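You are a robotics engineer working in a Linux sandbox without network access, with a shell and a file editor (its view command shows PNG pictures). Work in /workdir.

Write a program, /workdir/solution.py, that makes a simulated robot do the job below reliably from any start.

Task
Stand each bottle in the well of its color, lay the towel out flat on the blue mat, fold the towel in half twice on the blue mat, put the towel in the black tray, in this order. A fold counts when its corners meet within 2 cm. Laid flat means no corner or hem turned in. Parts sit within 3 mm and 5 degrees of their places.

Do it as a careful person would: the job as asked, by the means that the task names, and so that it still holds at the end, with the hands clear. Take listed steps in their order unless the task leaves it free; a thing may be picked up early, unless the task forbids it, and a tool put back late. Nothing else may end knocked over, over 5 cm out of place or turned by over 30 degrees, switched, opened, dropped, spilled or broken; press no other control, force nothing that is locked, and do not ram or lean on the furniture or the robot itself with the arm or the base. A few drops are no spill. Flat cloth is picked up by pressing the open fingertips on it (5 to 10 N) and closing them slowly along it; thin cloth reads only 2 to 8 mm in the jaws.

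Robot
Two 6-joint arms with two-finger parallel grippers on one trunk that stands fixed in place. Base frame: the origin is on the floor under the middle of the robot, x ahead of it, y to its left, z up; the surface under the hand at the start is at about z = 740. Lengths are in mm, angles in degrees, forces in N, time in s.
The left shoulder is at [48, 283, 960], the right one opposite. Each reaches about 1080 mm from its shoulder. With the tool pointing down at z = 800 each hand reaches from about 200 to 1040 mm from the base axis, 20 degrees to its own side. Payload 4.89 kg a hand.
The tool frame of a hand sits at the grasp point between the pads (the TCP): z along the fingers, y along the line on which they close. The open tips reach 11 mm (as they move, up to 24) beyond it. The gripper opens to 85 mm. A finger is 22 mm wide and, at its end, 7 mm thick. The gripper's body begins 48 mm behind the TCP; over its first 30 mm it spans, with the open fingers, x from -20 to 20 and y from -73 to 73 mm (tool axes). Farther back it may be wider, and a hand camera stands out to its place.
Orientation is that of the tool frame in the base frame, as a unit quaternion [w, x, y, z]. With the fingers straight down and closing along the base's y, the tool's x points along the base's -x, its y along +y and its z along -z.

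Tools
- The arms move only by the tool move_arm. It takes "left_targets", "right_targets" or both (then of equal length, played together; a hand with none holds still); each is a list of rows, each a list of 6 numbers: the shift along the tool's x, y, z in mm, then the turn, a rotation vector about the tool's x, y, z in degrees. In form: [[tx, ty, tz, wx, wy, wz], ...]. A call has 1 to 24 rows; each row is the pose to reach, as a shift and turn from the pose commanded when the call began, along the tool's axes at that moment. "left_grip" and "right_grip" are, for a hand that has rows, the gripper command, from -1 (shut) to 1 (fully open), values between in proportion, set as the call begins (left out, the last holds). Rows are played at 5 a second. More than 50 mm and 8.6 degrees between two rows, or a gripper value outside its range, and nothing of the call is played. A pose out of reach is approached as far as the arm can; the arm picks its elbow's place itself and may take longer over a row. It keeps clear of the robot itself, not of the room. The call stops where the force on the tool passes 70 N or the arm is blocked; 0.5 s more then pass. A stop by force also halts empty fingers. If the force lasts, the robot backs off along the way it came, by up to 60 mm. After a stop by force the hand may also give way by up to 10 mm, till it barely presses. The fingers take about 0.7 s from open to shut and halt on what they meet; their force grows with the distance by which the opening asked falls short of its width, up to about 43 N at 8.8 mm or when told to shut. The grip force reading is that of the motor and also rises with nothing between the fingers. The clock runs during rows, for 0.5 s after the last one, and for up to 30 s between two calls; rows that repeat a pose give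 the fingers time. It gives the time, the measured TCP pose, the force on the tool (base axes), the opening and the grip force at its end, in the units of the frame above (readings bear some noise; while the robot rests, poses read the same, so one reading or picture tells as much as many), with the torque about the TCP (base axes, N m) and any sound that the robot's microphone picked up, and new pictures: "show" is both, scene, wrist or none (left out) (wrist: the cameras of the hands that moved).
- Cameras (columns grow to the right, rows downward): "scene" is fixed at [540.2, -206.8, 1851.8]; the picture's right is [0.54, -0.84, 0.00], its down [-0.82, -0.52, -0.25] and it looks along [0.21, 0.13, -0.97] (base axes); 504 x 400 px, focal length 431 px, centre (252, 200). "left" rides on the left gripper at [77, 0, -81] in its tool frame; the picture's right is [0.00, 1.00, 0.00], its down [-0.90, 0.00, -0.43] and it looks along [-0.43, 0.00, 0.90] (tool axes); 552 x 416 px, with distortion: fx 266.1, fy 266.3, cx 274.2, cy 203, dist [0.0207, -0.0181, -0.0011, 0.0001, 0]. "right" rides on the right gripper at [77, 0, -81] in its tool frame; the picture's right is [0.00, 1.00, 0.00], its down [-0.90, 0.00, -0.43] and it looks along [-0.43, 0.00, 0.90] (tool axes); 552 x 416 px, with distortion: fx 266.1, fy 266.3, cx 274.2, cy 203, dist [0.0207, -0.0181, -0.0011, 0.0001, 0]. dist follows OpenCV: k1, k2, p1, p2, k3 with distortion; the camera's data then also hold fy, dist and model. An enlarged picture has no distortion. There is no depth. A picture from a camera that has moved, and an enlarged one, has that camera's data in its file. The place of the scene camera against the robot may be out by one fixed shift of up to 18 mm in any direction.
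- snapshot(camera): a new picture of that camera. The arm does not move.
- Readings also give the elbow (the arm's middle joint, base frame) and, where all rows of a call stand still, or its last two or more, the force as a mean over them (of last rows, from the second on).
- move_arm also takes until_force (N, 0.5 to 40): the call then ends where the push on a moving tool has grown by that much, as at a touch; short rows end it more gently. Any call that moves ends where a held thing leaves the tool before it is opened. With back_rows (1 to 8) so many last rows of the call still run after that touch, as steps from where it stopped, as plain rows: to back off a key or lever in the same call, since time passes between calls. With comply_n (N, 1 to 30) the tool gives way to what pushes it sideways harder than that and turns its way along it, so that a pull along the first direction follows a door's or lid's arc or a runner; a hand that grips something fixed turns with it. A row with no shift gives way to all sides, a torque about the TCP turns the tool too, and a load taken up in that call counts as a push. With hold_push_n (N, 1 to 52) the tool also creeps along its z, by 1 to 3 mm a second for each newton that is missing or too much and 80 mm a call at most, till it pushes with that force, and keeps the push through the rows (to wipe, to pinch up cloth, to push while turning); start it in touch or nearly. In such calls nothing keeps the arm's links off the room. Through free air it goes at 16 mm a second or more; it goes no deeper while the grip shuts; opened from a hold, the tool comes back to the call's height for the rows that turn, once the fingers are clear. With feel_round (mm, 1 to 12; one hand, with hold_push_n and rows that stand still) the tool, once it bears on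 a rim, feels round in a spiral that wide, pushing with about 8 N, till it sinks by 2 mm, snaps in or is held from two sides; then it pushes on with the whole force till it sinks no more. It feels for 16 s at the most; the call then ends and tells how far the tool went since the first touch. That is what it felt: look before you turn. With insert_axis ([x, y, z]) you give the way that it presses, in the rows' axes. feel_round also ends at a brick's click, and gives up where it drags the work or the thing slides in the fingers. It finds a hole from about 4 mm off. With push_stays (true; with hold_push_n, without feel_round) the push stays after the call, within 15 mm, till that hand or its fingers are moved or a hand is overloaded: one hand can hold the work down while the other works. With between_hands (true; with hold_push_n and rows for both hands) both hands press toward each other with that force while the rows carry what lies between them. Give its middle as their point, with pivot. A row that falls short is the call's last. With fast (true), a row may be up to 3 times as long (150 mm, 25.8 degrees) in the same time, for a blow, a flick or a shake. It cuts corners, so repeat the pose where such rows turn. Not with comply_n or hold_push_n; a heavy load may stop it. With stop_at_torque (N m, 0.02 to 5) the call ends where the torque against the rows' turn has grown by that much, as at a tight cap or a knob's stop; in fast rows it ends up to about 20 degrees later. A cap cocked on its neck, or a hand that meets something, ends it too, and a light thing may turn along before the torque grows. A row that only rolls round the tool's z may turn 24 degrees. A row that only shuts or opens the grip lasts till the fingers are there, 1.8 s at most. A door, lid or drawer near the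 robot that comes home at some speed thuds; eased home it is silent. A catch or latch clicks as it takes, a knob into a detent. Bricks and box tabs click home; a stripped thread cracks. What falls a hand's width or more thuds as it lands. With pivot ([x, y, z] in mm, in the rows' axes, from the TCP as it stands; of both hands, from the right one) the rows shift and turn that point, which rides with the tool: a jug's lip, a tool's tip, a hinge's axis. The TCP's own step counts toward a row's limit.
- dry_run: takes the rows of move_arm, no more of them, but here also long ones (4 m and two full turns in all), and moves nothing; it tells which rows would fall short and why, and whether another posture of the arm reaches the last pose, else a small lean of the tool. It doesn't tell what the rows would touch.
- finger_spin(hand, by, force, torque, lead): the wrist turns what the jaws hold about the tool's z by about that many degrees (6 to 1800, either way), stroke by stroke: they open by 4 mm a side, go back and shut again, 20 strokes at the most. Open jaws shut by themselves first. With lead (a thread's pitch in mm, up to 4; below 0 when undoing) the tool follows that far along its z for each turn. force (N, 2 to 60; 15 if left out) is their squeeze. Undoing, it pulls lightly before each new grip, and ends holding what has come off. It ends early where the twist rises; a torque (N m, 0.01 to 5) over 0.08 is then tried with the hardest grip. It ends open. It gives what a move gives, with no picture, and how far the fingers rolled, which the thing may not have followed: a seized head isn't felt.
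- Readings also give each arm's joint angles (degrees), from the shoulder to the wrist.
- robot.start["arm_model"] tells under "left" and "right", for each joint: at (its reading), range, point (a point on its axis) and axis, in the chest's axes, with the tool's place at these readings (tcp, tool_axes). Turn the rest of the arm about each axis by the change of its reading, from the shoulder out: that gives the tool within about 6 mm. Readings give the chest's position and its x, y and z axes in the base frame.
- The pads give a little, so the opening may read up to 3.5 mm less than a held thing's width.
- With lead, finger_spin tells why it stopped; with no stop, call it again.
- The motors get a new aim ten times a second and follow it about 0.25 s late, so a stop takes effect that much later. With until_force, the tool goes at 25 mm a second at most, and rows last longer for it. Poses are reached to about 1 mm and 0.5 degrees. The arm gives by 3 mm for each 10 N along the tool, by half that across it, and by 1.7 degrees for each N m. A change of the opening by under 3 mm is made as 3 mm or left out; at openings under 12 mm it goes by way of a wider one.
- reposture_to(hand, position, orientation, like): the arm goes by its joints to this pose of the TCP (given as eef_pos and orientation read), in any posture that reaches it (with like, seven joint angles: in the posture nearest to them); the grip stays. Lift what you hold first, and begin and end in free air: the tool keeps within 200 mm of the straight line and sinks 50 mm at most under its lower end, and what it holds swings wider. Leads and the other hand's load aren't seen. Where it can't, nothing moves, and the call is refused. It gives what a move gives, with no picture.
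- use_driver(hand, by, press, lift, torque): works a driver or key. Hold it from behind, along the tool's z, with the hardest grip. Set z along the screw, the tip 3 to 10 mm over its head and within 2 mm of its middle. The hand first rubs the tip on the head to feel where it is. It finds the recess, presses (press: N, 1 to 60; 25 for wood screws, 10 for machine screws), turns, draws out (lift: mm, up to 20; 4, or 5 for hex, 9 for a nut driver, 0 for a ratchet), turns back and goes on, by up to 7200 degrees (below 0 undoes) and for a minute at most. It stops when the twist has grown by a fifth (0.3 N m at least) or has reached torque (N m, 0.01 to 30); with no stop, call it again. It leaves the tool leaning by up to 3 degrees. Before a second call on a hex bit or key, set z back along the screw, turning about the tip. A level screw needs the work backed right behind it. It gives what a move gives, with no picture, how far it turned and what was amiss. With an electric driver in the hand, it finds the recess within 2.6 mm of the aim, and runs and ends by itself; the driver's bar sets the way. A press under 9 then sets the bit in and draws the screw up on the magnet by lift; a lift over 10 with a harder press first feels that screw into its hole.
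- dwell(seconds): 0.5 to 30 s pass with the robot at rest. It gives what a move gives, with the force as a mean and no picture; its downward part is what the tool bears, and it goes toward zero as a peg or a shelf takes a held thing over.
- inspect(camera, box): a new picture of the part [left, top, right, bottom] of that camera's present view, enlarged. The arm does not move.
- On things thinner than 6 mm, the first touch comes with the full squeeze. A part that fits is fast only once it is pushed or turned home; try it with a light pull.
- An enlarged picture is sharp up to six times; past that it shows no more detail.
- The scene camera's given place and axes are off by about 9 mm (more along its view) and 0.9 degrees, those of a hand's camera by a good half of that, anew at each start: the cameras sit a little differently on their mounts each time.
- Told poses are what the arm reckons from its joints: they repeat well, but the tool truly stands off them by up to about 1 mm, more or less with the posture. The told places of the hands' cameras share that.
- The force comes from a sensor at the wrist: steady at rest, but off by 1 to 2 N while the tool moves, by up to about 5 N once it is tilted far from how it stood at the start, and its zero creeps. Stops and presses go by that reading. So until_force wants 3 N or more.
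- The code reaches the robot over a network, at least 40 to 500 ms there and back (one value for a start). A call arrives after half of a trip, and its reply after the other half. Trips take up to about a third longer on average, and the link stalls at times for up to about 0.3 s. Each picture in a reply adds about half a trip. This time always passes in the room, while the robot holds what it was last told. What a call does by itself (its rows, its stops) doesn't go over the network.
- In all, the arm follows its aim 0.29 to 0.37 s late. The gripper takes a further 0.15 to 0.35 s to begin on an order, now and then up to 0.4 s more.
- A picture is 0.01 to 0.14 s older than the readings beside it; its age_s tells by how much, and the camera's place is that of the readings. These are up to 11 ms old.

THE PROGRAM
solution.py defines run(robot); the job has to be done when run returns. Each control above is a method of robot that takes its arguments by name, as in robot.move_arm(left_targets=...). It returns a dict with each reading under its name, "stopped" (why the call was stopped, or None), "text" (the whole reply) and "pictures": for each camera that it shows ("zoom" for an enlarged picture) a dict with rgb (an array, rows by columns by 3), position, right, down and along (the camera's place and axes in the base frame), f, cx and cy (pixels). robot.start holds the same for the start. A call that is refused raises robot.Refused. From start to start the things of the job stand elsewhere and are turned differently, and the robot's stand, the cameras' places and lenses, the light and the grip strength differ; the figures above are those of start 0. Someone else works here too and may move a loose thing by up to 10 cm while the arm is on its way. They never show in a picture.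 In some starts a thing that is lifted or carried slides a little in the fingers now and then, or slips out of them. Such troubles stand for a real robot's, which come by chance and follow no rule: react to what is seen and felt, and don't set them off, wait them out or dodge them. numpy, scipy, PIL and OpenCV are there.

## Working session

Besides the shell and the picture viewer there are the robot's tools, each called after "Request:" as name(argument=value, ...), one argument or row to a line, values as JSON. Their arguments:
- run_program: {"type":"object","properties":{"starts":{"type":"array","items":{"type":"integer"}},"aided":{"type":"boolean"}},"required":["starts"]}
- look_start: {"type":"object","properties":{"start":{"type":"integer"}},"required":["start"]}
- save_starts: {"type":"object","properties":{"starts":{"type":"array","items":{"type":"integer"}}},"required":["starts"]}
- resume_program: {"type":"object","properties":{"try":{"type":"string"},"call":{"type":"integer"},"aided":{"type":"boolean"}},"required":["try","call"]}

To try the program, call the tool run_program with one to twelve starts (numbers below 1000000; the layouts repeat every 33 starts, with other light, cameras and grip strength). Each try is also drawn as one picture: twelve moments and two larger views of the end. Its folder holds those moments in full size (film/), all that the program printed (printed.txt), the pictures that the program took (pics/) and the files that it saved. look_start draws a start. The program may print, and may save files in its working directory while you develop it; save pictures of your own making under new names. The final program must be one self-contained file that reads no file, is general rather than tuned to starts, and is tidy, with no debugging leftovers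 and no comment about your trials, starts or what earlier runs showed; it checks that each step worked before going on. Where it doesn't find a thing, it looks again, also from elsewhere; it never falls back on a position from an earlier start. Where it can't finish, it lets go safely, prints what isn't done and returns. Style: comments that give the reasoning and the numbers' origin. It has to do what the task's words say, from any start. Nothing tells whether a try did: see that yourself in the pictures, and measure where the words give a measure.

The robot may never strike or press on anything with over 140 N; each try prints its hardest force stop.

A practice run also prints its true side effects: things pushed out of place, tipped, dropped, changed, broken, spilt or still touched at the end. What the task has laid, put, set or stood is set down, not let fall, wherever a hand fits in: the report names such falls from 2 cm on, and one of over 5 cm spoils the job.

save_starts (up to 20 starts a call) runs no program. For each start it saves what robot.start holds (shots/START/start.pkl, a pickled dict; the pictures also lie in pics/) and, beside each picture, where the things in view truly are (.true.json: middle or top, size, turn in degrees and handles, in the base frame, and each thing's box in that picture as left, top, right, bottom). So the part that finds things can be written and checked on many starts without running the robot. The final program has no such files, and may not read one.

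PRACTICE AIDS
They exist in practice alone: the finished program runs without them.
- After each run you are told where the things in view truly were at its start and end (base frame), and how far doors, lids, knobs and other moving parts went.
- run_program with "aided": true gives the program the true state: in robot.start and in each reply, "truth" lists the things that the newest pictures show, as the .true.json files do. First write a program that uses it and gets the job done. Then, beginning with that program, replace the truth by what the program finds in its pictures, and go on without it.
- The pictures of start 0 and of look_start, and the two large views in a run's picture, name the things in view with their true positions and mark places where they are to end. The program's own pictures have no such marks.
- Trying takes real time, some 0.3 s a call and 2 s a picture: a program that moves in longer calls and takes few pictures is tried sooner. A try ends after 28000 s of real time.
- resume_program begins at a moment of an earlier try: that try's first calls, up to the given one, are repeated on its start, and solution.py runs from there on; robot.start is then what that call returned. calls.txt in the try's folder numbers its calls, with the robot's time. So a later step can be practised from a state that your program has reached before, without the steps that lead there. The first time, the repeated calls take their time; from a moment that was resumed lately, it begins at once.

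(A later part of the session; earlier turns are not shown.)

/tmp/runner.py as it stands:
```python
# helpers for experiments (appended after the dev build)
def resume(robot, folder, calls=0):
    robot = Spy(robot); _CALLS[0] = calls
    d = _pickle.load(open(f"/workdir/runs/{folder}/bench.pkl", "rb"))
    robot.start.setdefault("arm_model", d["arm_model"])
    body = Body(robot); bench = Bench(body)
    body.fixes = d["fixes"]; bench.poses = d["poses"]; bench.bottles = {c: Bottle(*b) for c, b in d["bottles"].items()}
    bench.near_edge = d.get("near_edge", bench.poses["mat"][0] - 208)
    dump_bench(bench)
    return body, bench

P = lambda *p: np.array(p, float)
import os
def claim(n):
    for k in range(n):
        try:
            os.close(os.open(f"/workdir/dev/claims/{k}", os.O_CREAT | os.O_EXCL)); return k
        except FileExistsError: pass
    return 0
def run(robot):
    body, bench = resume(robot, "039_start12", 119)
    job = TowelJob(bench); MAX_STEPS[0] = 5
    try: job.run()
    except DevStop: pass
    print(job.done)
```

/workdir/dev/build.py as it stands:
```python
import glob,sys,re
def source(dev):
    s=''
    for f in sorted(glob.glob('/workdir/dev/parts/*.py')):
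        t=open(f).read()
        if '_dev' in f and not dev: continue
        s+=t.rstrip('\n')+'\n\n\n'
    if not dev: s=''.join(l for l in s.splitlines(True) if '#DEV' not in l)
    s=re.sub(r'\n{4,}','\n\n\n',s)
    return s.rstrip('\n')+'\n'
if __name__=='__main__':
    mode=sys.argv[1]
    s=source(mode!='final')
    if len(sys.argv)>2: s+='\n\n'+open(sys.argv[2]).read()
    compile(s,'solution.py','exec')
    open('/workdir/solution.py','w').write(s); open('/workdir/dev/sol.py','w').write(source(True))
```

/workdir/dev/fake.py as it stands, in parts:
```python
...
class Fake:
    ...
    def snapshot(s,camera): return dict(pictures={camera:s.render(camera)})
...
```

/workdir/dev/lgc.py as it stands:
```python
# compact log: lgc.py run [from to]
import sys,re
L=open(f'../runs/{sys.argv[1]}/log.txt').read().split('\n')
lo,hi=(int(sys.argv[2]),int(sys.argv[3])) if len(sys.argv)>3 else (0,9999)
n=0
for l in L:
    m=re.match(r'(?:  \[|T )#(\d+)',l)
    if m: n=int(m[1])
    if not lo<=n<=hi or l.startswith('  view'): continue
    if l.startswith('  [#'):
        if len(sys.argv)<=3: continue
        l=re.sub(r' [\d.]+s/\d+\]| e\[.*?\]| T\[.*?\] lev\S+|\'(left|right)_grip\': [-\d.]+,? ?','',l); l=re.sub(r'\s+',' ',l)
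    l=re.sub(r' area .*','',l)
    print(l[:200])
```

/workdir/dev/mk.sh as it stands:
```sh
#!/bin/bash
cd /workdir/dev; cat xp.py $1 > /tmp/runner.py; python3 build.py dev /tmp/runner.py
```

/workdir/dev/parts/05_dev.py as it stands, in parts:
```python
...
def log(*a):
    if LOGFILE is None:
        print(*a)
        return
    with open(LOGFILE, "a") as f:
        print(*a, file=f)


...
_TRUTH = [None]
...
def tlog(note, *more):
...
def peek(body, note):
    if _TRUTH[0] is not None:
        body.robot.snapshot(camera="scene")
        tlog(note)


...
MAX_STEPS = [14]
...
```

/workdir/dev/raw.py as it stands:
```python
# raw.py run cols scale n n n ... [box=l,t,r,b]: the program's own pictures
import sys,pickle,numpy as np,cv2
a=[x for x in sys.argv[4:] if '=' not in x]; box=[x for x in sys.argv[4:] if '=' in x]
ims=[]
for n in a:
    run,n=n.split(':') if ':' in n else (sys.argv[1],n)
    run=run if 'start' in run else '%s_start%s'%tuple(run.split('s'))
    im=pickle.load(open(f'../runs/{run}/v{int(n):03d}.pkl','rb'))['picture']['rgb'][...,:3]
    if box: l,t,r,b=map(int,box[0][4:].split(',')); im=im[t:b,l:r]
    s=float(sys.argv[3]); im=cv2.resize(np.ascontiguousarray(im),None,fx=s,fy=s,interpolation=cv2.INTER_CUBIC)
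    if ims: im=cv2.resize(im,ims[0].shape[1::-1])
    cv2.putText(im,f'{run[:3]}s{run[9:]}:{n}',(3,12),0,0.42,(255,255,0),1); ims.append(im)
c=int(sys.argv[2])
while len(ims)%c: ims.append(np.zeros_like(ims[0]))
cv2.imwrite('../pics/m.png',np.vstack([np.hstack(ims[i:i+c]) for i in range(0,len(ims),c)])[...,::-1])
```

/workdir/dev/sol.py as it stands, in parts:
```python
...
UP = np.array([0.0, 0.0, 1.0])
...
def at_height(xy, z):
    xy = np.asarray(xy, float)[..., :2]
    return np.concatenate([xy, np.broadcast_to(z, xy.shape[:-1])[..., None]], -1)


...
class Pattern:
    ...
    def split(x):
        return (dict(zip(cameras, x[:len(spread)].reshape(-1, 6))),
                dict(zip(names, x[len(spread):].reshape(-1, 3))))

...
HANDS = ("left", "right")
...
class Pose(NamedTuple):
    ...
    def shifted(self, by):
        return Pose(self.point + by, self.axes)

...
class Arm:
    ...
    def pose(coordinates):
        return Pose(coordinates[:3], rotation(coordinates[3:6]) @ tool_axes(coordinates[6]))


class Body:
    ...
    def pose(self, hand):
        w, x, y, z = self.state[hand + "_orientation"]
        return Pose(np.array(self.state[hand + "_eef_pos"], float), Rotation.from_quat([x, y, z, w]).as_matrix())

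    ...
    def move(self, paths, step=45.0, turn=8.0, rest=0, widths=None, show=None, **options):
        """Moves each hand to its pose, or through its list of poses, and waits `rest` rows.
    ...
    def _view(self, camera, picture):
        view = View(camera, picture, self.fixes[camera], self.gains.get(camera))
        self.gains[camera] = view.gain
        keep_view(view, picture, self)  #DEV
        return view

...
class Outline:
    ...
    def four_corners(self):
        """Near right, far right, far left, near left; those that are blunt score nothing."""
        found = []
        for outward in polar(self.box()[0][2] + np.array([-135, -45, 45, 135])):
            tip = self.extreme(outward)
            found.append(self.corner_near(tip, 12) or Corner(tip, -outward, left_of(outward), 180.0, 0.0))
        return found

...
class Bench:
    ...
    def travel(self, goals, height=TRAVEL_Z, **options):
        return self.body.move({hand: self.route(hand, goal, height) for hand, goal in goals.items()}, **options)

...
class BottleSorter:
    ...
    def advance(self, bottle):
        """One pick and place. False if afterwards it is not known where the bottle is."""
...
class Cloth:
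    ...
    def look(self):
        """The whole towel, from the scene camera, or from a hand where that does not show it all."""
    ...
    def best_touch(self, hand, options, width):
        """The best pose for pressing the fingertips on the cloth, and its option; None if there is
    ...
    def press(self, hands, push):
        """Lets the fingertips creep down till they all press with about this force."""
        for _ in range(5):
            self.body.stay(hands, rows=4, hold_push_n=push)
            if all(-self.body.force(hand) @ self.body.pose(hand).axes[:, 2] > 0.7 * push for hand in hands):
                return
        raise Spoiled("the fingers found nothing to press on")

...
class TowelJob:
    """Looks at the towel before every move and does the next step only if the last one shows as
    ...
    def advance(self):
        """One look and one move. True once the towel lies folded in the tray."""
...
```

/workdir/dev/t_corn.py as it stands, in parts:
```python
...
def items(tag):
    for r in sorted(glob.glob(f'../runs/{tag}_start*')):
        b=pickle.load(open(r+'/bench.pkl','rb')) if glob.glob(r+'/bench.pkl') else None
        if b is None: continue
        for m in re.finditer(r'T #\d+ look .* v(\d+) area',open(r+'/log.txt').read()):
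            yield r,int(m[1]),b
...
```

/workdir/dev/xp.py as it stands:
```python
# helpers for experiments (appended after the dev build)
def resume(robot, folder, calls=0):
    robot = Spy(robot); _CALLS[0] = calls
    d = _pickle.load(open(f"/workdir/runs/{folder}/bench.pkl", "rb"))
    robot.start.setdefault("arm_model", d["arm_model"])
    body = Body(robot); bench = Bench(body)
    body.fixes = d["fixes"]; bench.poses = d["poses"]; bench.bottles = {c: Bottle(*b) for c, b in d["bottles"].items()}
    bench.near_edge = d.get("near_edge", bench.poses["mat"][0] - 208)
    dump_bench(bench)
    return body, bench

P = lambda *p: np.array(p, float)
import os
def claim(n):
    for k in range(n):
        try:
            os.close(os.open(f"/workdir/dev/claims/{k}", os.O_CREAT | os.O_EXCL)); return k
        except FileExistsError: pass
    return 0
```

View /workdir/pics/m.png

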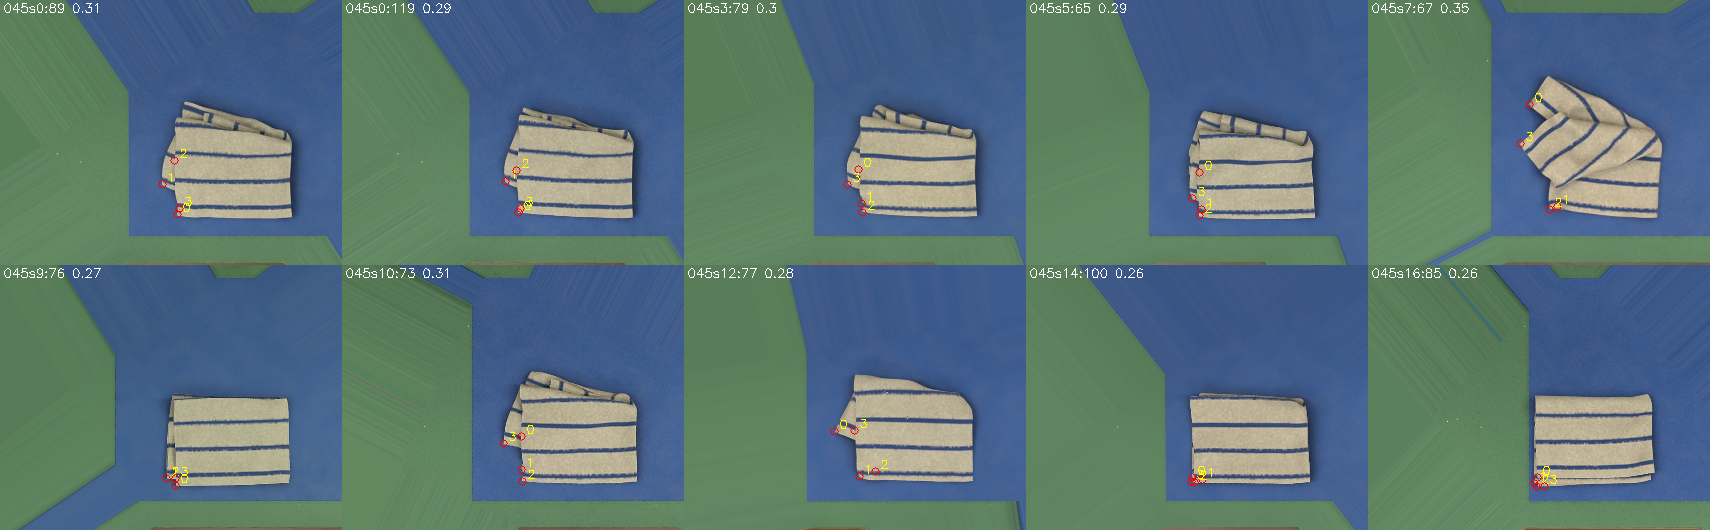

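```bash
cd /workdir/dev; python3 lgc.py 045_start12 345 377 | cut -c1-170; grep -n "view" ../runs/045_start12/log.txt | tail -12 | tr '\n' ' '; python3 raw.py 045s12 4 1.3 121 122 123 125 045s16:83 045s9:74 045s14:98 045s3:77 box=110,130,440,416
```

```text
T #345 look [[648, 193, 754], [666, 192, 743], [652, -199, 743], [666, -201, 744]] 0.5 761.0 d01 21 d23 14 d03 395 d12 391 max 395 v119
measures [-9.  -3.7] [-4.  -0.9] [3.1 2.8] 0.971
== step 2 Folder.fold #345
fold plan [0, 4, 4, 8, 20, 24, 24, 28]
 [#346 R[604.9 0.2 826.4] F[ 0.4 -1.5 1.3] w44.9 L[778.4 0.5 837.7] F[-0.6 0.9 0.6] w45.3 {} 
confirm [1.  0.9]
 [#347 R[642.4 1.3 791.5] F[ 0.2 -1.3 1.3] w44.9 
ledge 0.021 8.0 0.014
ledge 0.024 11.5 0.018
T #347 strip [[648, 193, 754], [666, 192, 743], [652, -199, 743], [666, -201, 744]] 0.5 761.0 d01 21 d23 14 d03 395 d12 391 max 395 -3.75 [0.0, 0.0]
 [#348 R[651.3 0.1 771. ] F[ 0. -1.4 1.3] w44.9 
 [#349 R[652.9 0.5 768.7] F[-0.2 -1.8 2.6] w44.9 {'hold_push_n': 5.0} 
 [#350 R[653.3 0.7 768.2] F[-2.4 -2.7 5.8] w44.9 {'hold_push_n': 5.0} 
 [#351 R[663.9 0.4 768.8] F[-0.7 -1.2 0.9] w44.9 {'hold_push_n': 5.0} 
 [#352 R[663.7 0.2 783.6] F[ 0.4 -1.7 -0.1] w44.9 
 [#353 R[642.8 1.1 792. ] F[ 0.3 -1.6 0.4] w44.9 
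ledge 0.029 6.25 0.024
ledge 0.026 3.25 0.021
T #353 strip [[648, 191, 752], [666, 192, 743], [652, -198, 743], [666, -200, 744]] 0.48 761.0 d01 20 d23 14 d03 391 d12 390 max 392 -4.75 [0.0, 0.0]
 [#354 R[655.3 0.6 771.2] F[ 0. -1.5 0.9] w44.9 
 [#355 R[657.1 1. 769. ] F[-0.5 -1.6 2.1] w44.9 {'hold_push_n': 5.0} 
 [#356 R[657.1 0.9 768.8] F[-0.8 -1.2 3.8] w44.9 {'hold_push_n': 5.0} 
 [#357 R[667.5 0.9 768.8] F[-0.8 -2.1 1.7] w44.9 {'hold_push_n': 5.0} 
 [#358 R[667.3 0.8 782.9] F[-0.1 -1.8 0.2] w44.9 
 [#359 R[643.5 -0.2 792.8] F[ 0.6 -1.4 0.1] w44.9 
ledge 0.014 4.5 0.013
ledge 0.025 7.0 0.018
T #359 strip [[647, 191, 752], [666, 192, 743], [652, -197, 743], [666, -199, 744]] 0.48 761.0 d01 21 d23 14 d03 391 d12 389 max 391 -4.25 [0.0, 0.0]
 [#360 R[659.4 1.8 770.4] F[ 0.4 -1.8 1.1] w44.9 
 [#361 R[661.2 1.6 768.5] F[-1.6 -2.1 4.3] w44.9 {'hold_push_n': 5.0} 
 [#362 R[671.8 1.5 768.8] F[-1.3 -1.8 2. ] w44.9 {'hold_push_n': 5.0} 
 [#363 R[671.6 1.4 783.2] F[-0.2 -1.4 -0.2] w44.9 
 [#364 R[643.2 0.7 792.4] F[ 1. -1.9 0.5] w44.9 
ledge 0.017 4.5 0.011
ledge 0.018 9.25 0.012
T #364 strip [[647, 190, 752], [666, 192, 743], [652, -196, 743], [665, -198, 744]] 0.47 763.0 d01 21 d23 13 d03 388 d12 388 max 390 -8.25 [0.0, 0.0]
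 [#365 R[668. 1.1 771. ] F[ 0.2 -1.6 0.7] w44.9 
 [#366 R[670. 0.7 768.6] F[-1.2 -2.1 3.8] w44.9 {'hold_push_n': 5.0} 
 [#367 R[679.5 0.4 769. ] F[-0.9 -1.4 1.6] w44.9 {'hold_push_n': 5.0} 
 [#368 R[679.4 0.6 783.8] F[ 0.3 -1.3 0.1] w44.9 
 [#369 R[643.1 0.1 791.9] F[ 0.9 -1.4 0.7] w44.9 
ledge 0.0 3.25 -0.002
ledge 0.204 3.25 0.005
T #369 strip [[649, 186, 747], [664, 190, 743], [652, -194, 743], [666, -197, 744]] 0.45 768.0 d01 16 d23 14 d03 383 d12 384 max 387 -14.25 [0.0, 3.25]
 [#370 R[685.6 1.1 771.2] F[ 0.2 -1.5 0.9] w44.9 
 [#371 R[687.5 1.2 768.8] F[-0.2 -1.5 3.6] w44.9 {'hold_push_n': 5.0} 
 [#372 R[688.1 1.4 768.5] F[-0.4 -1.8 4.5] w44.9 {'hold_push_n': 5.0} 
 [#373 R[697.8 0.9 769. ] F[-2.3 -1.5 2.5] w44.9 {'hold_push_n': 5.0} 
 [#374 R[697.7 1.1 783.3] F[-0.2 -1.8 0.4] w44.9 
SPOILED the lower hem would not show
 [#375 L[469.5 519.8 999.7] F[0.1 1. 0.4] w45.3 R[ 469.8 -519.1 1001.2] F[ 0.1 -0.2 -0.1] w44.9 
T #377 look [[651, 181, 744], [662, 188, 743], [655, -190, 743], [670, -193, 744]] 0.43 776.0 d01 13 d23 15 d03 374 d12 378 max 381 v127
measures [-39.9 -11.5] [-27.4  -2.6] [-3.5 -1.1] 0.838
== step 0 TowelJob.flatten #377

564:  view 116 right 566:  view 117 right 583:  view 118 scene 584:  view 119 scene 590:  view 120 right 593:  view 121 right 603:  view 122 right 613:  view 123 right 622:  view 124 right 631:  view 125 right 642:  view 126 scene 643:  view 127 scene 
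```

View /workdir/pics/m.png

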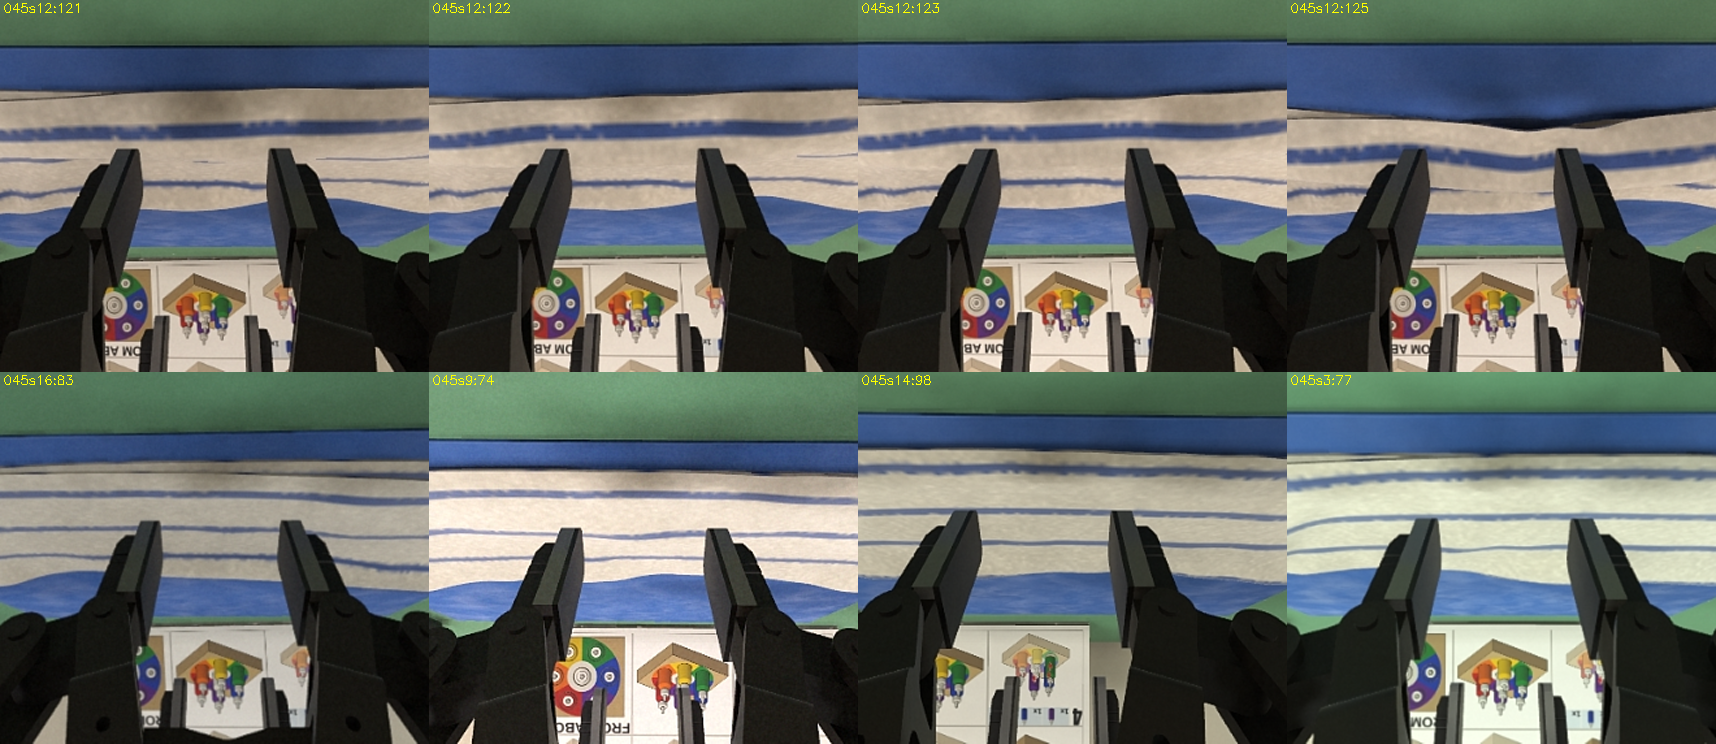

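```bash
cd /workdir/dev; cat > f1.py <<'E'
# first folds: ledge (lower layer longer = +) and sideways offset at the two ends, in the hanging and the laid state
import sys,re,glob,numpy as np
for d in sorted(glob.glob(f'../runs/{sys.argv[1]}_start*'),key=lambda d:int(d.split('start')[1])):
    on=False;c0=None
    for l in open(d+'/log.txt'):
        m=re.match(r'T #(\d+) (\w+) (\[\[.*?\]\]) (\S+) (\S+) .* max (\d+) ?(.*)',l)
        if l.startswith('== step'):
            on='Hem.fold' in l
            if on:
                c0=last; far=np.argsort(c0[:,0])[2:]; near=np.argsort(c0[:,0])[:2]
                far=far[np.argsort(c0[far,1])]; near=near[np.argsort(c0[near,1])]; s=f'{d[8:]:12s} flat z {c0[near,2]-743}{c0[far,2]-743}'
        elif m:
            last=c=np.array(eval(m[3]))
            if on and m[2]=='hanging': s+=f' hang dz {c[near,2]-c[far,2]}'
            if on and m[2]=='down': s+=f' down ledge {c[near,0]-c[far,0]}'
            if on and m[2]=='look' and 'hang' in s: print(s,f'| ledge {c[near,0]-c[far,0]} dy {c[near,1]-c[far,1]} z up {c[near,2]-743} low {c[far,2]-743}',m[7][:4]); on=False
E
python3 f1.py 045; cat r_fold2.py | head -60; ls old
```

```text
045_start0   flat z [4 0][0 0] hang dz [-1 -4] down ledge [-8 -4] | ledge [-8 -4] dy [2 4] z up [8 1] low [0 0] v85 
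045_start0   flat z [4 4][0 9] hang dz [-1 -6] down ledge [-3 -4] | ledge [-4 -5] dy [3 3] z up [ 8 16] low [4 0] v115
045_start3   flat z [3 4][4 0] hang dz [ 3 -2] down ledge [-4 -5] | ledge [11 -4] dy [ 0 -1] z up [2 7] low [0 4] v75 
045_start3   flat z [0 0][ 1 10] hang dz [ 2 -6] down ledge [  1 -13] | ledge [2 4] dy [ 8 -1] z up [ 4 14] low [0 0] v105
045_start5   flat z [0 0][0 0] hang dz [-2  2] down ledge [-5 -2] | ledge [13 -2] dy [ 0 -4] z up [1 1] low [0 0] v61 
045_start7   flat z [0 0][0 7] hang dz [ 1 -2] down ledge [-5 -4] | ledge [-6 -3] dy [ 0 -2] z up [2 0] low [1 0] v63 
045_start7   flat z [0 6][0 0] hang dz [-3  0] down ledge [-4 -3] | ledge [15 -5] dy [-13 -10] z up [5 7] low [10  0] v107
045_start9   flat z [0 0][6 0] hang dz [2 0] down ledge [ 1 -2] | ledge [ 1 -2] dy [ 2 -2] z up [2 1] low [0 0] v72 
045_start9   flat z [0 0][ 8 12] hang dz [ 6 -4] down ledge [-2 -3] | ledge [-2 -3] dy [ 6 -2] z up [ 1 13] low [0 0] v125
045_start10  flat z [0 4][0 0] hang dz [-2  1] down ledge [-2 -2] | ledge [-2 -1] dy [ 2 -2] z up [1 1] low [0 0] v69 
045_start10  flat z [6 0][0 9] hang dz [-2 -3] down ledge [-6 -6] | ledge [-6 -6] dy [ 1 -2] z up [11  0] low [8 0] v129
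045_start12  flat z [0 0][1 1] hang dz [0 0] down ledge [-1 -4] | ledge [-1 -4] dy [ 1 -2] z up [1 0] low [0 0] v73 
045_start12  flat z [0 0][ 3 17] hang dz [  0 -13] down ledge [ -2 -16] | ledge [ 14 -18] dy [-2  1] z up [ 1 11] low [0 0] v119
045_start14  flat z [8 0][2 3] hang dz [1 2] down ledge [-1 -3] | ledge [-1 -3] dy [ 1 -2] z up [4 1] low [0 0] v96 
045_start15  flat z [0 0][4 0] hang dz [ 0 -4] down ledge [ -4 -11] | ledge [-4 -2] dy [4 3] z up [2 1] low [0 0] v203
045_start16  flat z [5 0][15  0] hang dz [ 0 -3] down ledge [-4 -3] | ledge [-5 19] dy [9 5] z up [2 0] low [0 3] v81 
045_start18  flat z [0 0][0 2] hang dz [1 0] down ledge [-2  0] | ledge [-2 -1] dy [ 0 -4] z up [2 2] low [1 0] v74 
045_start18  flat z [0 0][3 0] hang dz [0 0] down ledge [-3 -5] | ledge [-3 -4] dy [-4 -6] z up [1 1] low [0 0] v110
045_start18  flat z [0 0][2 1] hang dz [-1  1] down ledge [-3 -4] | ledge [-2 -4] dy [ 1 -5] z up [1 1] low [0 0] v136
def run(robot):
    body, bench = resume(robot, 0)
    k = claim(4); log("variant", k)
    tilt, aim, want, W = [(32, 1.0, 9.0, 60.0), (32, 1.0, 9.0, 60.0)][k]
    c, mid = scene(body, "begin")
    hem = c[:, :2].mean(0); Y = P(0, 1); X = P(1, 0)
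    crease = hem + Y * 198
    bench.travel({"right": edge_pose(hem, Y, tilt, W, MAT_Z + 25), "left": edge_pose(crease, -Y, 25, W, MAT_Z + 30)}, height=830.0, widths=dict.fromkeys(HANDS, W), rest=2, show="wrist")
    o = hem_offset(body.view("left"), crease, Y, 20, z=MAT_Z + 4); log("crease", o); crease = crease + Y * o
    for _ in range(4):
        vr = body.view("right")
        o = hem_offset(vr, hem, -Y, 35); log("hem", o); hem = hem - Y * o
        s = [ledge(vr, hem + X * d, -Y, 7) for d in (-W / 2, W / 2)]; log("strip", s)
        if min(s) > want - 1.5: break
        p = edge_pose(hem + Y * (max(s) + 5), Y, tilt, W, MAT_Z + 2.4)
        body.move({"right": p.shifted(-p.axes[:, 2] * 2)}, step=15)
        press(body, ["right"], 5.0)
        body.move({"right": body.pose("right").shifted(at_height(Y * (want - min(s) + 3), 0.0))}, step=3, rest=2, hold_push_n=5.0)
        body.move({"right": [body.pose("right").shifted(UP * 12), edge_pose(hem, Y, tilt, W, MAT_Z + 25)]}, step=15, rest=2, show="wrist")
    scene(body, "slid")
    down = {"right": edge_pose(hem + Y * aim, Y, tilt, W, MAT_Z + 0.6), "left": edge_pose(crease - Y * 7, -Y, 25, W, MAT_Z + 1.2)}
    body.move({h: p.shifted(-p.axes[:, 2] * 2) for h, p in down.items()}, step=10, rest=1)
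    press(body, HANDS, 8.0, show="wrist")
    for h in HANDS: body.view(h); log(h, body.pose(h).point - down[h].point)
    for w in np.linspace(W, 0, 6)[1:]:
        body.stay(HANDS, rows=1, hold_push_n=8.0, widths=dict.fromkeys(HANDS, w), show="wrist" if w == 0 else None)
    scene(body, "pinched")
    p = {h: body.pose(h) for h in HANDS}
    body.move({h: p[h].shifted(UP * 165) for h in HANDS}, step=20, rest=2)
    scene(body, "lifted", (620, 1000, -150, 200))
    body.move({h: [p[h].shifted(P(-150, 0, 165))] for h in HANDS}, step=25, rest=3)
    if k == 0:
        body.move({h: [p[h].shifted(P(-150, 0, 135)), p[h].shifted(P(-70, 0, 70)), p[h].shifted(P(10, 0, 15)), p[h].shifted(P(70, 0, 6))] for h in HANDS}, step=15, rest=1)
    else:
        body.move({h: [hinged(p[h], P(-150, 0, 135), 15, 180), hinged(p[h], P(-70, 0, 70), 30, 180), hinged(p[h], P(10, 0, 20), 40, 180), hinged(p[h], P(70, 0, 12), 40, 180)] for h in HANDS}, step=15, rest=1)
    scene(body, "down")
    body.stay(HANDS, rows=2, widths=dict.fromkeys(HANDS, 25))
    body.move({h: [body.pose(h).shifted(-body.pose(h).axes[:, 2] * 40), body.pose(h).shifted(-body.pose(h).axes[:, 2] * 100)] for h in HANDS}, step=20)
    bench.park(["left"])
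    bench.look_from({"right": (770, 40, 900, 0)})
    scene(body, "released")
00_head.py
05_dev.py
10_vision.py
20_motion.py
30_bottle_vision.py
35_cloth_vision.py
40_bench.py
50_bottles.py
60_cloth.py
70_spread.py
80_fold.py
90_run.py
parts039
parts044
```

```bash
cd /workdir/dev; for s in 9 14 16; do echo s$s; awk '/Folder.fold/{n++} n==1' ../runs/045_start$s/log.txt | grep -E "^T #|^measures|^tray|SPOILED" | head -14 | sed -E 's/ d01.* max/ max/; s/ area.*//' | cut -c1-150; done; python3 raw.py 045s9 3 1.0 76 81 82 045s16:85 045s16:92 045s14:100; grep -n "view" ../runs/045_start14/log.txt | tail -3;  grep -n "view" ../runs/045_start9/log.txt | sed -n 77,82p
```

```text
s9
T #202 strip [[650, 194, 744], [652, 196, 743], [651, -201, 743], [652, -199, 745]] 0.5 756.0 max 397 -2.5 [22.25, 22.25]
T #209 pinched [[647, 178, 745], [648, 181, 743], [645, -185, 743], [649, -179, 745]] 0.46 767.0 max 366
T #211 hanging [[669, 193, 769], [669, 191, 764], [671, 180, 766], [669, 170, 777]] 0.07 969.0 max 25
T #213 down [[659, 125, 748], [660, 128, 746], [663, 123, 744], [663, 108, 743]] 0.25 773.0 max 20
T #219 look [[651, 107, 747], [662, 123, 749], [663, 122, 747], [663, 108, 743]] 0.27 769.0 max 20 v76
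measures [-3.1  2.7] [1.6 9. ] [ 5.6 12.8] 1.038
T #226 scooped [[650, 102, 747], [663, 124, 749], [663, 123, 747], [662, 109, 743]] 0.25 778.0 max 26
tray [ 934.1 -396.3   -0.5] [ 937.3 -399.9    0.5] 0.7894736842105263 64 ([932.0, -390.0, 744.0], -90.0, None)
T #229 over the tray [[884, -262, 788], [860, -160, 743], [918, -131, 749], [886, -262, 760]] 0.13 972.0 max 141
T #232 in the tray [[868, -325, 746], [898, -246, 761], [985, -222, 746], [872, -311, 746]] 0.29 790.0 max 156
T #236 look [[868, -325, 746], [898, -246, 761], [984, -223, 744], [872, -311, 745]] 0.29 790.0 max 154 v79
measures [-17.8  17.6] [10.6 45.4] [18.1 61.5] 1.283
T #245 look [[868, -325, 746], [898, -246, 761], [984, -223, 744], [872, -311, 745]] 0.29 790.0 max 154 v82
T #260 look [[663, 77, 743], [709, 124, 743], [809, 93, 751], [848, 49, 743]] 0.24 813.0 max 187 v87
s14
T #271 strip [[649, -252, 743], [648, -251, 747], [648, 143, 744], [651, 145, 743]] 0.51 756.0 max 397 -2.75 [15.5, 17.5]
T #278 pinched [[645, -238, 743], [646, -232, 746], [647, 122, 745], [647, 129, 743]] 0.46 768.0 max 367
T #280 hanging [[673, 177, 764], [667, 153, 775], [664, 178, 769], [663, 175, 764]] 0.07 966.0 max 27
T #282 down [[665, 111, 743], [661, 95, 743], [655, 111, 744], [657, 114, 743]] 0.25 772.0 max 19
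T #288 look [[665, 111, 743], [661, 95, 743], [656, 108, 745], [658, 113, 743]] 0.26 771.0 max 18 v100
measures [-3.  -2.6] [0.  0.5] [6. 4.] 1.003
T #295 scooped [[665, 112, 743], [661, 95, 743], [655, 107, 745], [658, 113, 744]] 0.25 772.0 max 18
tray [ 922.1 -434.7    3.8] [ 922.3 -445.3    3.5] 0.8771929824561403 53 ([920.0, -434.0, 744.0], -87.0, None)
T #298 over the tray [[838, -291, 771], [842, -304, 776], [829, -264, 791], [842, -292, 769]] 0.07 975.0 max 45
T #301 in the tray [[846, -352, 745], [850, -367, 745], [833, -366, 749], [845, -349, 746]] 0.25 783.0 max 21
T #305 look [[846, -352, 745], [850, -367, 745], [833, -366, 748], [845, -349, 746]] 0.27 778.0 max 21 v103
measures [1.7 4. ] [ 6.3 11.4] [15.8 16.3] 1.086
s16
T #222 strip [[722, 101, 743], [703, 96, 746], [700, -301, 743], [695, -292, 745]] 0.51 760.0 max 403 -0.75 [8.25, 10.5]
T #229 pinched [[723, 85, 746], [698, 80, 746], [696, -286, 743], [695, -274, 745]] 0.45 785.0 max 372
T #231 hanging [[711, 172, 779], [707, 175, 768], [703, 154, 768], [707, 141, 776]] 0.08 972.0 max 35
T #233 down [[714, 96, 749], [704, 101, 749], [699, 97, 748], [700, 83, 743]] 0.24 784.0 max 20
T #239 look [[714, 95, 749], [704, 100, 749], [699, 96, 749], [700, 83, 743]] 0.26 762.0 max 19 v85
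measures [-0.9  1.9] [1.3 3.3] [7.1 8. ] 1.026
T #246 scooped [[714, 94, 749], [704, 100, 749], [699, 96, 749], [700, 83, 743]] 0.25 761.0 max 19
tray [ 941.9 -532.9   -1.8] [ 941.8 -537.6   -0.4] 0.9298245614035088 73 ([939.0, -528.0, 744.0], -90.0, None)
T #249 over the tray [[898, -384, 778], [930, -292, 760], [940, -296, 752], [905, -407, 774]] 0.09 974.0 max 119
T #252 in the tray [[872, -440, 747], [963, -364, 765], [964, -363, 764], [881, -441, 745]] 0.26 799.0 max 121
T #256 look [[872, -439, 747], [963, -363, 765], [963, -363, 763], [881, -441, 745]] 0.27 799.0 max 120 v88
measures [-83.4   4.5] [ 4.2 42.1] [ 9.6 72. ] 1.185
T #265 look [[872, -439, 747], [963, -363, 765], [963, -363, 763], [881, -441, 745]] 0.27 799.0 max 120 v94
T #280 look [[779, -32, 743], [825, 3, 744], [860, -2, 748], [811, -51, 743]] 0.24 801.0 max 87 v96
508:  view 101 right
518:  view 102 right
528:  view 103 right
404:  view 77 right
414:  view 78 right
424:  view 79 right
428:  view 80 scene
429:  view 81 scene
431:  view 82 right
```

```bash
cd /workdir/dev; cat > dr.py <<'E'
# draws: far corners' height before and after, and the near corners after
import sys,re,glob,numpy as np
for d in sorted(glob.glob(f'../runs/{sys.argv[1]}_start*'),key=lambda d:int(d.split('start')[1])):
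    was=None;out=[]
    for l in open(d+'/log.txt'):
        m=re.match(r'T #(\d+) look (\[\[.*?\]\]) (\S+) (\S+) .* max (\d+) ?(v\d+)',l)
        if l.startswith("did ['draw"): was=last
        elif m:
            last=c=np.array(eval(m[2]))
            if was is not None:
                o=np.argsort(was[:,0]); far=o[2:][np.argsort(was[o[2:],1])]; near=o[:2][np.argsort(was[o[:2],1])]
                out.append(f"{m[6]} {m[3]} far{was[far,2]-743}>{c[far,2]-743} near{c[near,2]-743}"); was=None
    print(d[12:],' | '.join(out))
E
python3 dr.py 045
```

```text
start0 v79 1.0 far[0 0]>[0 0] near[4 0] | v109 1.0 far[0 9]>[0 9] near[4 4] | v139 0.99 far[0 3]>[0 5] near[0 0]
start1 v80 0.95 far[20  0]>[17  0] near[4 4] | v92 1.0 far[20  0]>[20  3] near[ 5 11] | v104 0.99 far[20  0]>[20  2] near[ 3 11]
start3 v57 0.96 far[0 0]>[10  0] near[0 9] | v69 1.0 far[1 0]>[4 0] near[3 4] | v99 1.0 far[1 5]>[ 1 10] near[0 0] | v128 1.0 far[0 2]>[12  2] near[5 0]
start5 v55 1.0 far[0 0]>[0 0] near[0 0] | v85 1.0 far[0 0]>[1 1] near[0 2] | v97 1.0 far[0 0]>[0 0] near[0 0] | v110 0.78 far[0 0]>[0 0] near[-52 -45] | v117 0.89 far[0 0]>[0 0] near[4 0]
start7 v57 1.0 far[0 8]>[0 7] near[0 0] | v93 0.96 far[0 0]>[0 0] near[ -2 -35] | v101 1.0 far[0 0]>[0 0] near[0 6] | v128 0.98 far[0 9]>[0 5] near[7 0]
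start9 v66 1.0 far[9 1]>[6 0] near[0 0] | v103 1.0 far[21 -2]>[7 0] near[0 0] | v119 1.0 far[ 7 12]>[ 8 12] near[0 0]
start10 v56 0.88 far[0 0]>[0 0] near[-34 -50] | v63 0.99 far[0 0]>[0 0] near[0 4] | v123 1.0 far[0 8]>[0 9] near[6 0]
start12 v62 0.96 far[1 1]>[1 0] near[-53  -2] | v67 0.99 far[1 0]>[1 1] near[0 0] | v101 0.99 far[ 1 20]>[ 2 12] near[0 0] | v113 1.0 far[ 1 16]>[ 3 17] near[0 0]
start14 v83 0.87 far[2 3]>[2 3] near[-81 -20] | v90 1.0 far[2 3]>[2 3] near[8 0]
start15 v151 1.0 far[0 0]>[1 0] near[-12  -2] | v155 0.98 far[1 0]>[4 0] near[0 0]
start16 v63 0.98 far[15  0]>[16  0] near[0 0] | v75 1.0 far[6 0]>[15  0] near[5 0]
start18 v64 0.98 far[0 2]>[0 2] near[-2 -9] | v68 1.0 far[0 2]>[0 2] near[0 0] | v104 0.99 far[3 0]>[3 0] near[0 0] | v130 1.0 far[2 0]>[2 1] near[0 0]
```

```bash
cd /workdir/dev; cat >> xp.py <<'E'

def true_corners():
    return np.array([t for t in _TRUTH[0] if t["name"] == "towel"][0]["own_corners"], float)

def snap(body, hand, note=""):
    v = body._view(hand, body.robot.snapshot(camera=hand)["pictures"][hand]); tlog(note, f"v{v.number}"); return v
E
cat > r1.py <<'E'
def run(robot):
    body, bench = resume(robot, "039_start12", 119)
    job = TowelJob(bench); MAX_STEPS[0] = 9
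    job.advance(); job.advance()
    cloth = job.cloth
    o = cloth.look()
    nr, fr, fl, nl = o.four_corners()
    for pair in ({"left": fl, "right": fr}, {"left": nl, "right": nr}):
        poses = {}
        for h, c in pair.items():
            best = cloth.best_touch(h, [(c.point + 3 * c.inward, yaw, 0, 0) for yaw in (0, 30, -30)], 0.0)
            poses[h] = best[0]
        bench.travel({h: poses[h].shifted(at_height(40 * c.inward, 25.0)) for h, c in pair.items()}, height=850.0, widths=dict.fromkeys(HANDS, 0.0), rest=1)
        for h in HANDS: snap(body, h, "before")
        body.move({h: [poses[h].shifted(at_height(35 * c.inward, 5.0)), poses[h].shifted(3 * UP)] for h, c in pair.items()}, step=10)
        cloth.press(HANDS, 8.0)
        peek(body, "pressed")
        body.move({h: body.pose(h).shifted(25 * UP) for h in HANDS}, step=10, rest=3)
        peek(body, "after")
        body.move({h: poses[h].shifted(at_height(40 * c.inward, 25.0)) for h, c in pair.items()}, rest=1)
        for h in HANDS: snap(body, h, "after")
    cloth.look()
    body.robot.dwell(seconds=10)
    cloth.look()
E
./mk.sh r1.py
```

```text
(no output)
```

Request:
resume_program(
  try="039_start12",
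  call=119,
  aided=true,
)

```text
start 12: the program ran to its end; ended at 426 s after 59 calls; force stops 0; side effects: none; picture: runs/046_start12/film.png
truly, at the start (base frame, mm): color wheel caddy middle [693.0, -364.0, 758.0], turned 13.0 degrees; white squeeze bottle middle [786.0, 2.0, 798.0], turned 166.0 degrees; red squeeze bottle middle [925.0, 39.0, 798.0], turned 22.0 degrees; orange squeeze bottle middle [830.0, -162.0, 798.0], turned 179.0 degrees; yellow squeeze bottle middle [913.0, -148.0, 798.0], turned 59.0 degrees; green squeeze bottle middle [679.0, 35.0, 798.0], turned 78.0 degrees; blue squeeze bottle middle [773.0, -81.0, 798.0], turned 124.0 degrees; purple squeeze bottle middle [910.0, -52.0, 798.0], turned -178.0 degrees; towel middle [826.0, 359.0, 760.0], its own corners [[809.0, 337.0, 753.0], [912.0, 256.0, 758.0], [873.0, 362.0, 758.0], [728.0, 466.0, 741.0]], 27% lying open; blue mat top [815.0, -15.0, 742.0], turned -90.0 degrees; linen tray top [925.0, -398.0, 744.0], turned -96.0 degrees; black tray middle [925.0, -398.0, 752.0], turned -96.0 degrees
truly, at the end (base frame, mm): color wheel caddy middle [693.0, -364.0, 758.0], turned 13.0 degrees; white squeeze bottle middle [693.0, -365.0, 804.0], turned 166.0 degrees; red squeeze bottle middle [709.0, -312.0, 804.0], turned 92.0 degrees; orange squeeze bottle middle [747.0, -351.0, 804.0], turned -161.0 degrees; yellow squeeze bottle middle [731.0, -405.0, 804.0], turned 59.0 degrees; green squeeze bottle middle [678.0, -416.0, 804.0], turned 62.0 degrees; blue squeeze bottle middle [640.0, -377.0, 804.0], turned 134.0 degrees; purple squeeze bottle middle [656.0, -324.0, 804.0], turned 147.0 degrees; towel middle [795.0, -2.0, 743.0], its own corners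 [[649.0, -195.0, 746.0], [946.0, -201.0, 743.0], [945.0, 193.0, 747.0], [648.0, 197.0, 747.0]], 100% lying open; blue mat top [815.0, -15.0, 742.0], turned -90.0 degrees; linen tray top [925.0, -398.0, 744.0], turned -96.0 degrees
```

```bash
cd /workdir/dev; python3 lgc.py $(ls ../runs | tail -1) | cut -c1-150 | grep -v "^near"
```

```text
T #121 look [[688, -212, 743], [915, -191, 743], [945, 152, 756], [669, 177, 743]] 0.85 777.0 d01 228 d23 277 d03 389 d12 345 max 446 v2
== step 0 TowelJob.flatten #121
span 366.8113123807078 stopped in row 9 (right hand): the force on the tool changed by as much as was asked; the commanded pose now lies on the row's 
expected 368.0
did ['lay']
T #142 look [[569, -196, 667], [797, -202, 743], [798, 192, 748], [571, 190, 667]] 0.8 748.0 d01 240 d23 241 d03 386 d12 394 max 459 v6
== step 0 TowelJob.flatten #142
wipe {'left': array([149.8,   3.5]), 'right': array([152.7,  -0.5])}
did ['draw']
T #150 look [[649, -194, 746], [946, -201, 743], [945, 191, 752], [650, 194, 749]] 1.0 752.0 d01 297 d23 295 d03 388 d12 392 max 494 v14
T #152 before [[649, -194, 746], [946, -201, 743], [945, 191, 752], [650, 194, 749]] 1.0 752.0 d01 297 d23 295 d03 388 d12 392 max 494 v15
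T #153 before [[649, -194, 746], [946, -201, 743], [945, 191, 752], [650, 194, 749]] 1.0 752.0 d01 297 d23 295 d03 388 d12 392 max 494 v16
T #156 pressed [[649, -194, 746], [946, -201, 742], [946, 193, 742], [650, 194, 749]] 1.0 749.0 d01 297 d23 296 d03 388 d12 394 max 494
T #158 after [[649, -194, 746], [946, -201, 743], [946, 191, 750], [650, 194, 749]] 1.0 750.0 d01 297 d23 296 d03 388 d12 392 max 494
T #160 after [[649, -194, 746], [946, -201, 743], [946, 191, 750], [650, 194, 749]] 1.0 750.0 d01 297 d23 296 d03 388 d12 392 max 494 v17
T #161 after [[649, -194, 746], [946, -201, 743], [946, 191, 750], [650, 194, 749]] 1.0 750.0 d01 297 d23 296 d03 388 d12 392 max 494 v18
T #163 before [[649, -194, 746], [946, -201, 743], [946, 191, 750], [650, 194, 749]] 1.0 750.0 d01 297 d23 296 d03 388 d12 392 max 494 v19
T #164 before [[649, -194, 746], [946, -201, 743], [946, 191, 750], [650, 194, 749]] 1.0 750.0 d01 297 d23 296 d03 388 d12 392 max 494 v20
T #167 pressed [[649, -195, 742], [946, -201, 743], [945, 193, 747], [648, 198, 742]] 1.0 747.0 d01 297 d23 297 d03 393 d12 394 max 498
T #169 after [[649, -195, 746], [946, -201, 743], [945, 193, 747], [648, 197, 747]] 1.0 747.0 d01 297 d23 297 d03 392 d12 394 max 497
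T #171 after [[649, -195, 746], [946, -201, 743], [945, 193, 747], [648, 197, 747]] 1.0 747.0 d01 297 d23 297 d03 392 d12 394 max 497 v21
T #172 after [[649, -195, 746], [946, -201, 743], [945, 193, 747], [648, 197, 747]] 1.0 747.0 d01 297 d23 297 d03 392 d12 394 max 497 v22
T #175 look [[649, -195, 746], [946, -201, 743], [945, 193, 747], [648, 197, 747]] 1.0 747.0 d01 297 d23 297 d03 392 d12 394 max 497 v24
T #178 look [[649, -195, 746], [946, -201, 743], [945, 193, 747], [648, 197, 747]] 1.0 747.0 d01 297 d23 297 d03 392 d12 394 max 497 v26
```

```bash
cd /workdir/dev; python3 raw.py 046s12 3 1.0 15 19 20 045s1:92 045s1:104 045s12:113
```

```text
(no output)
```

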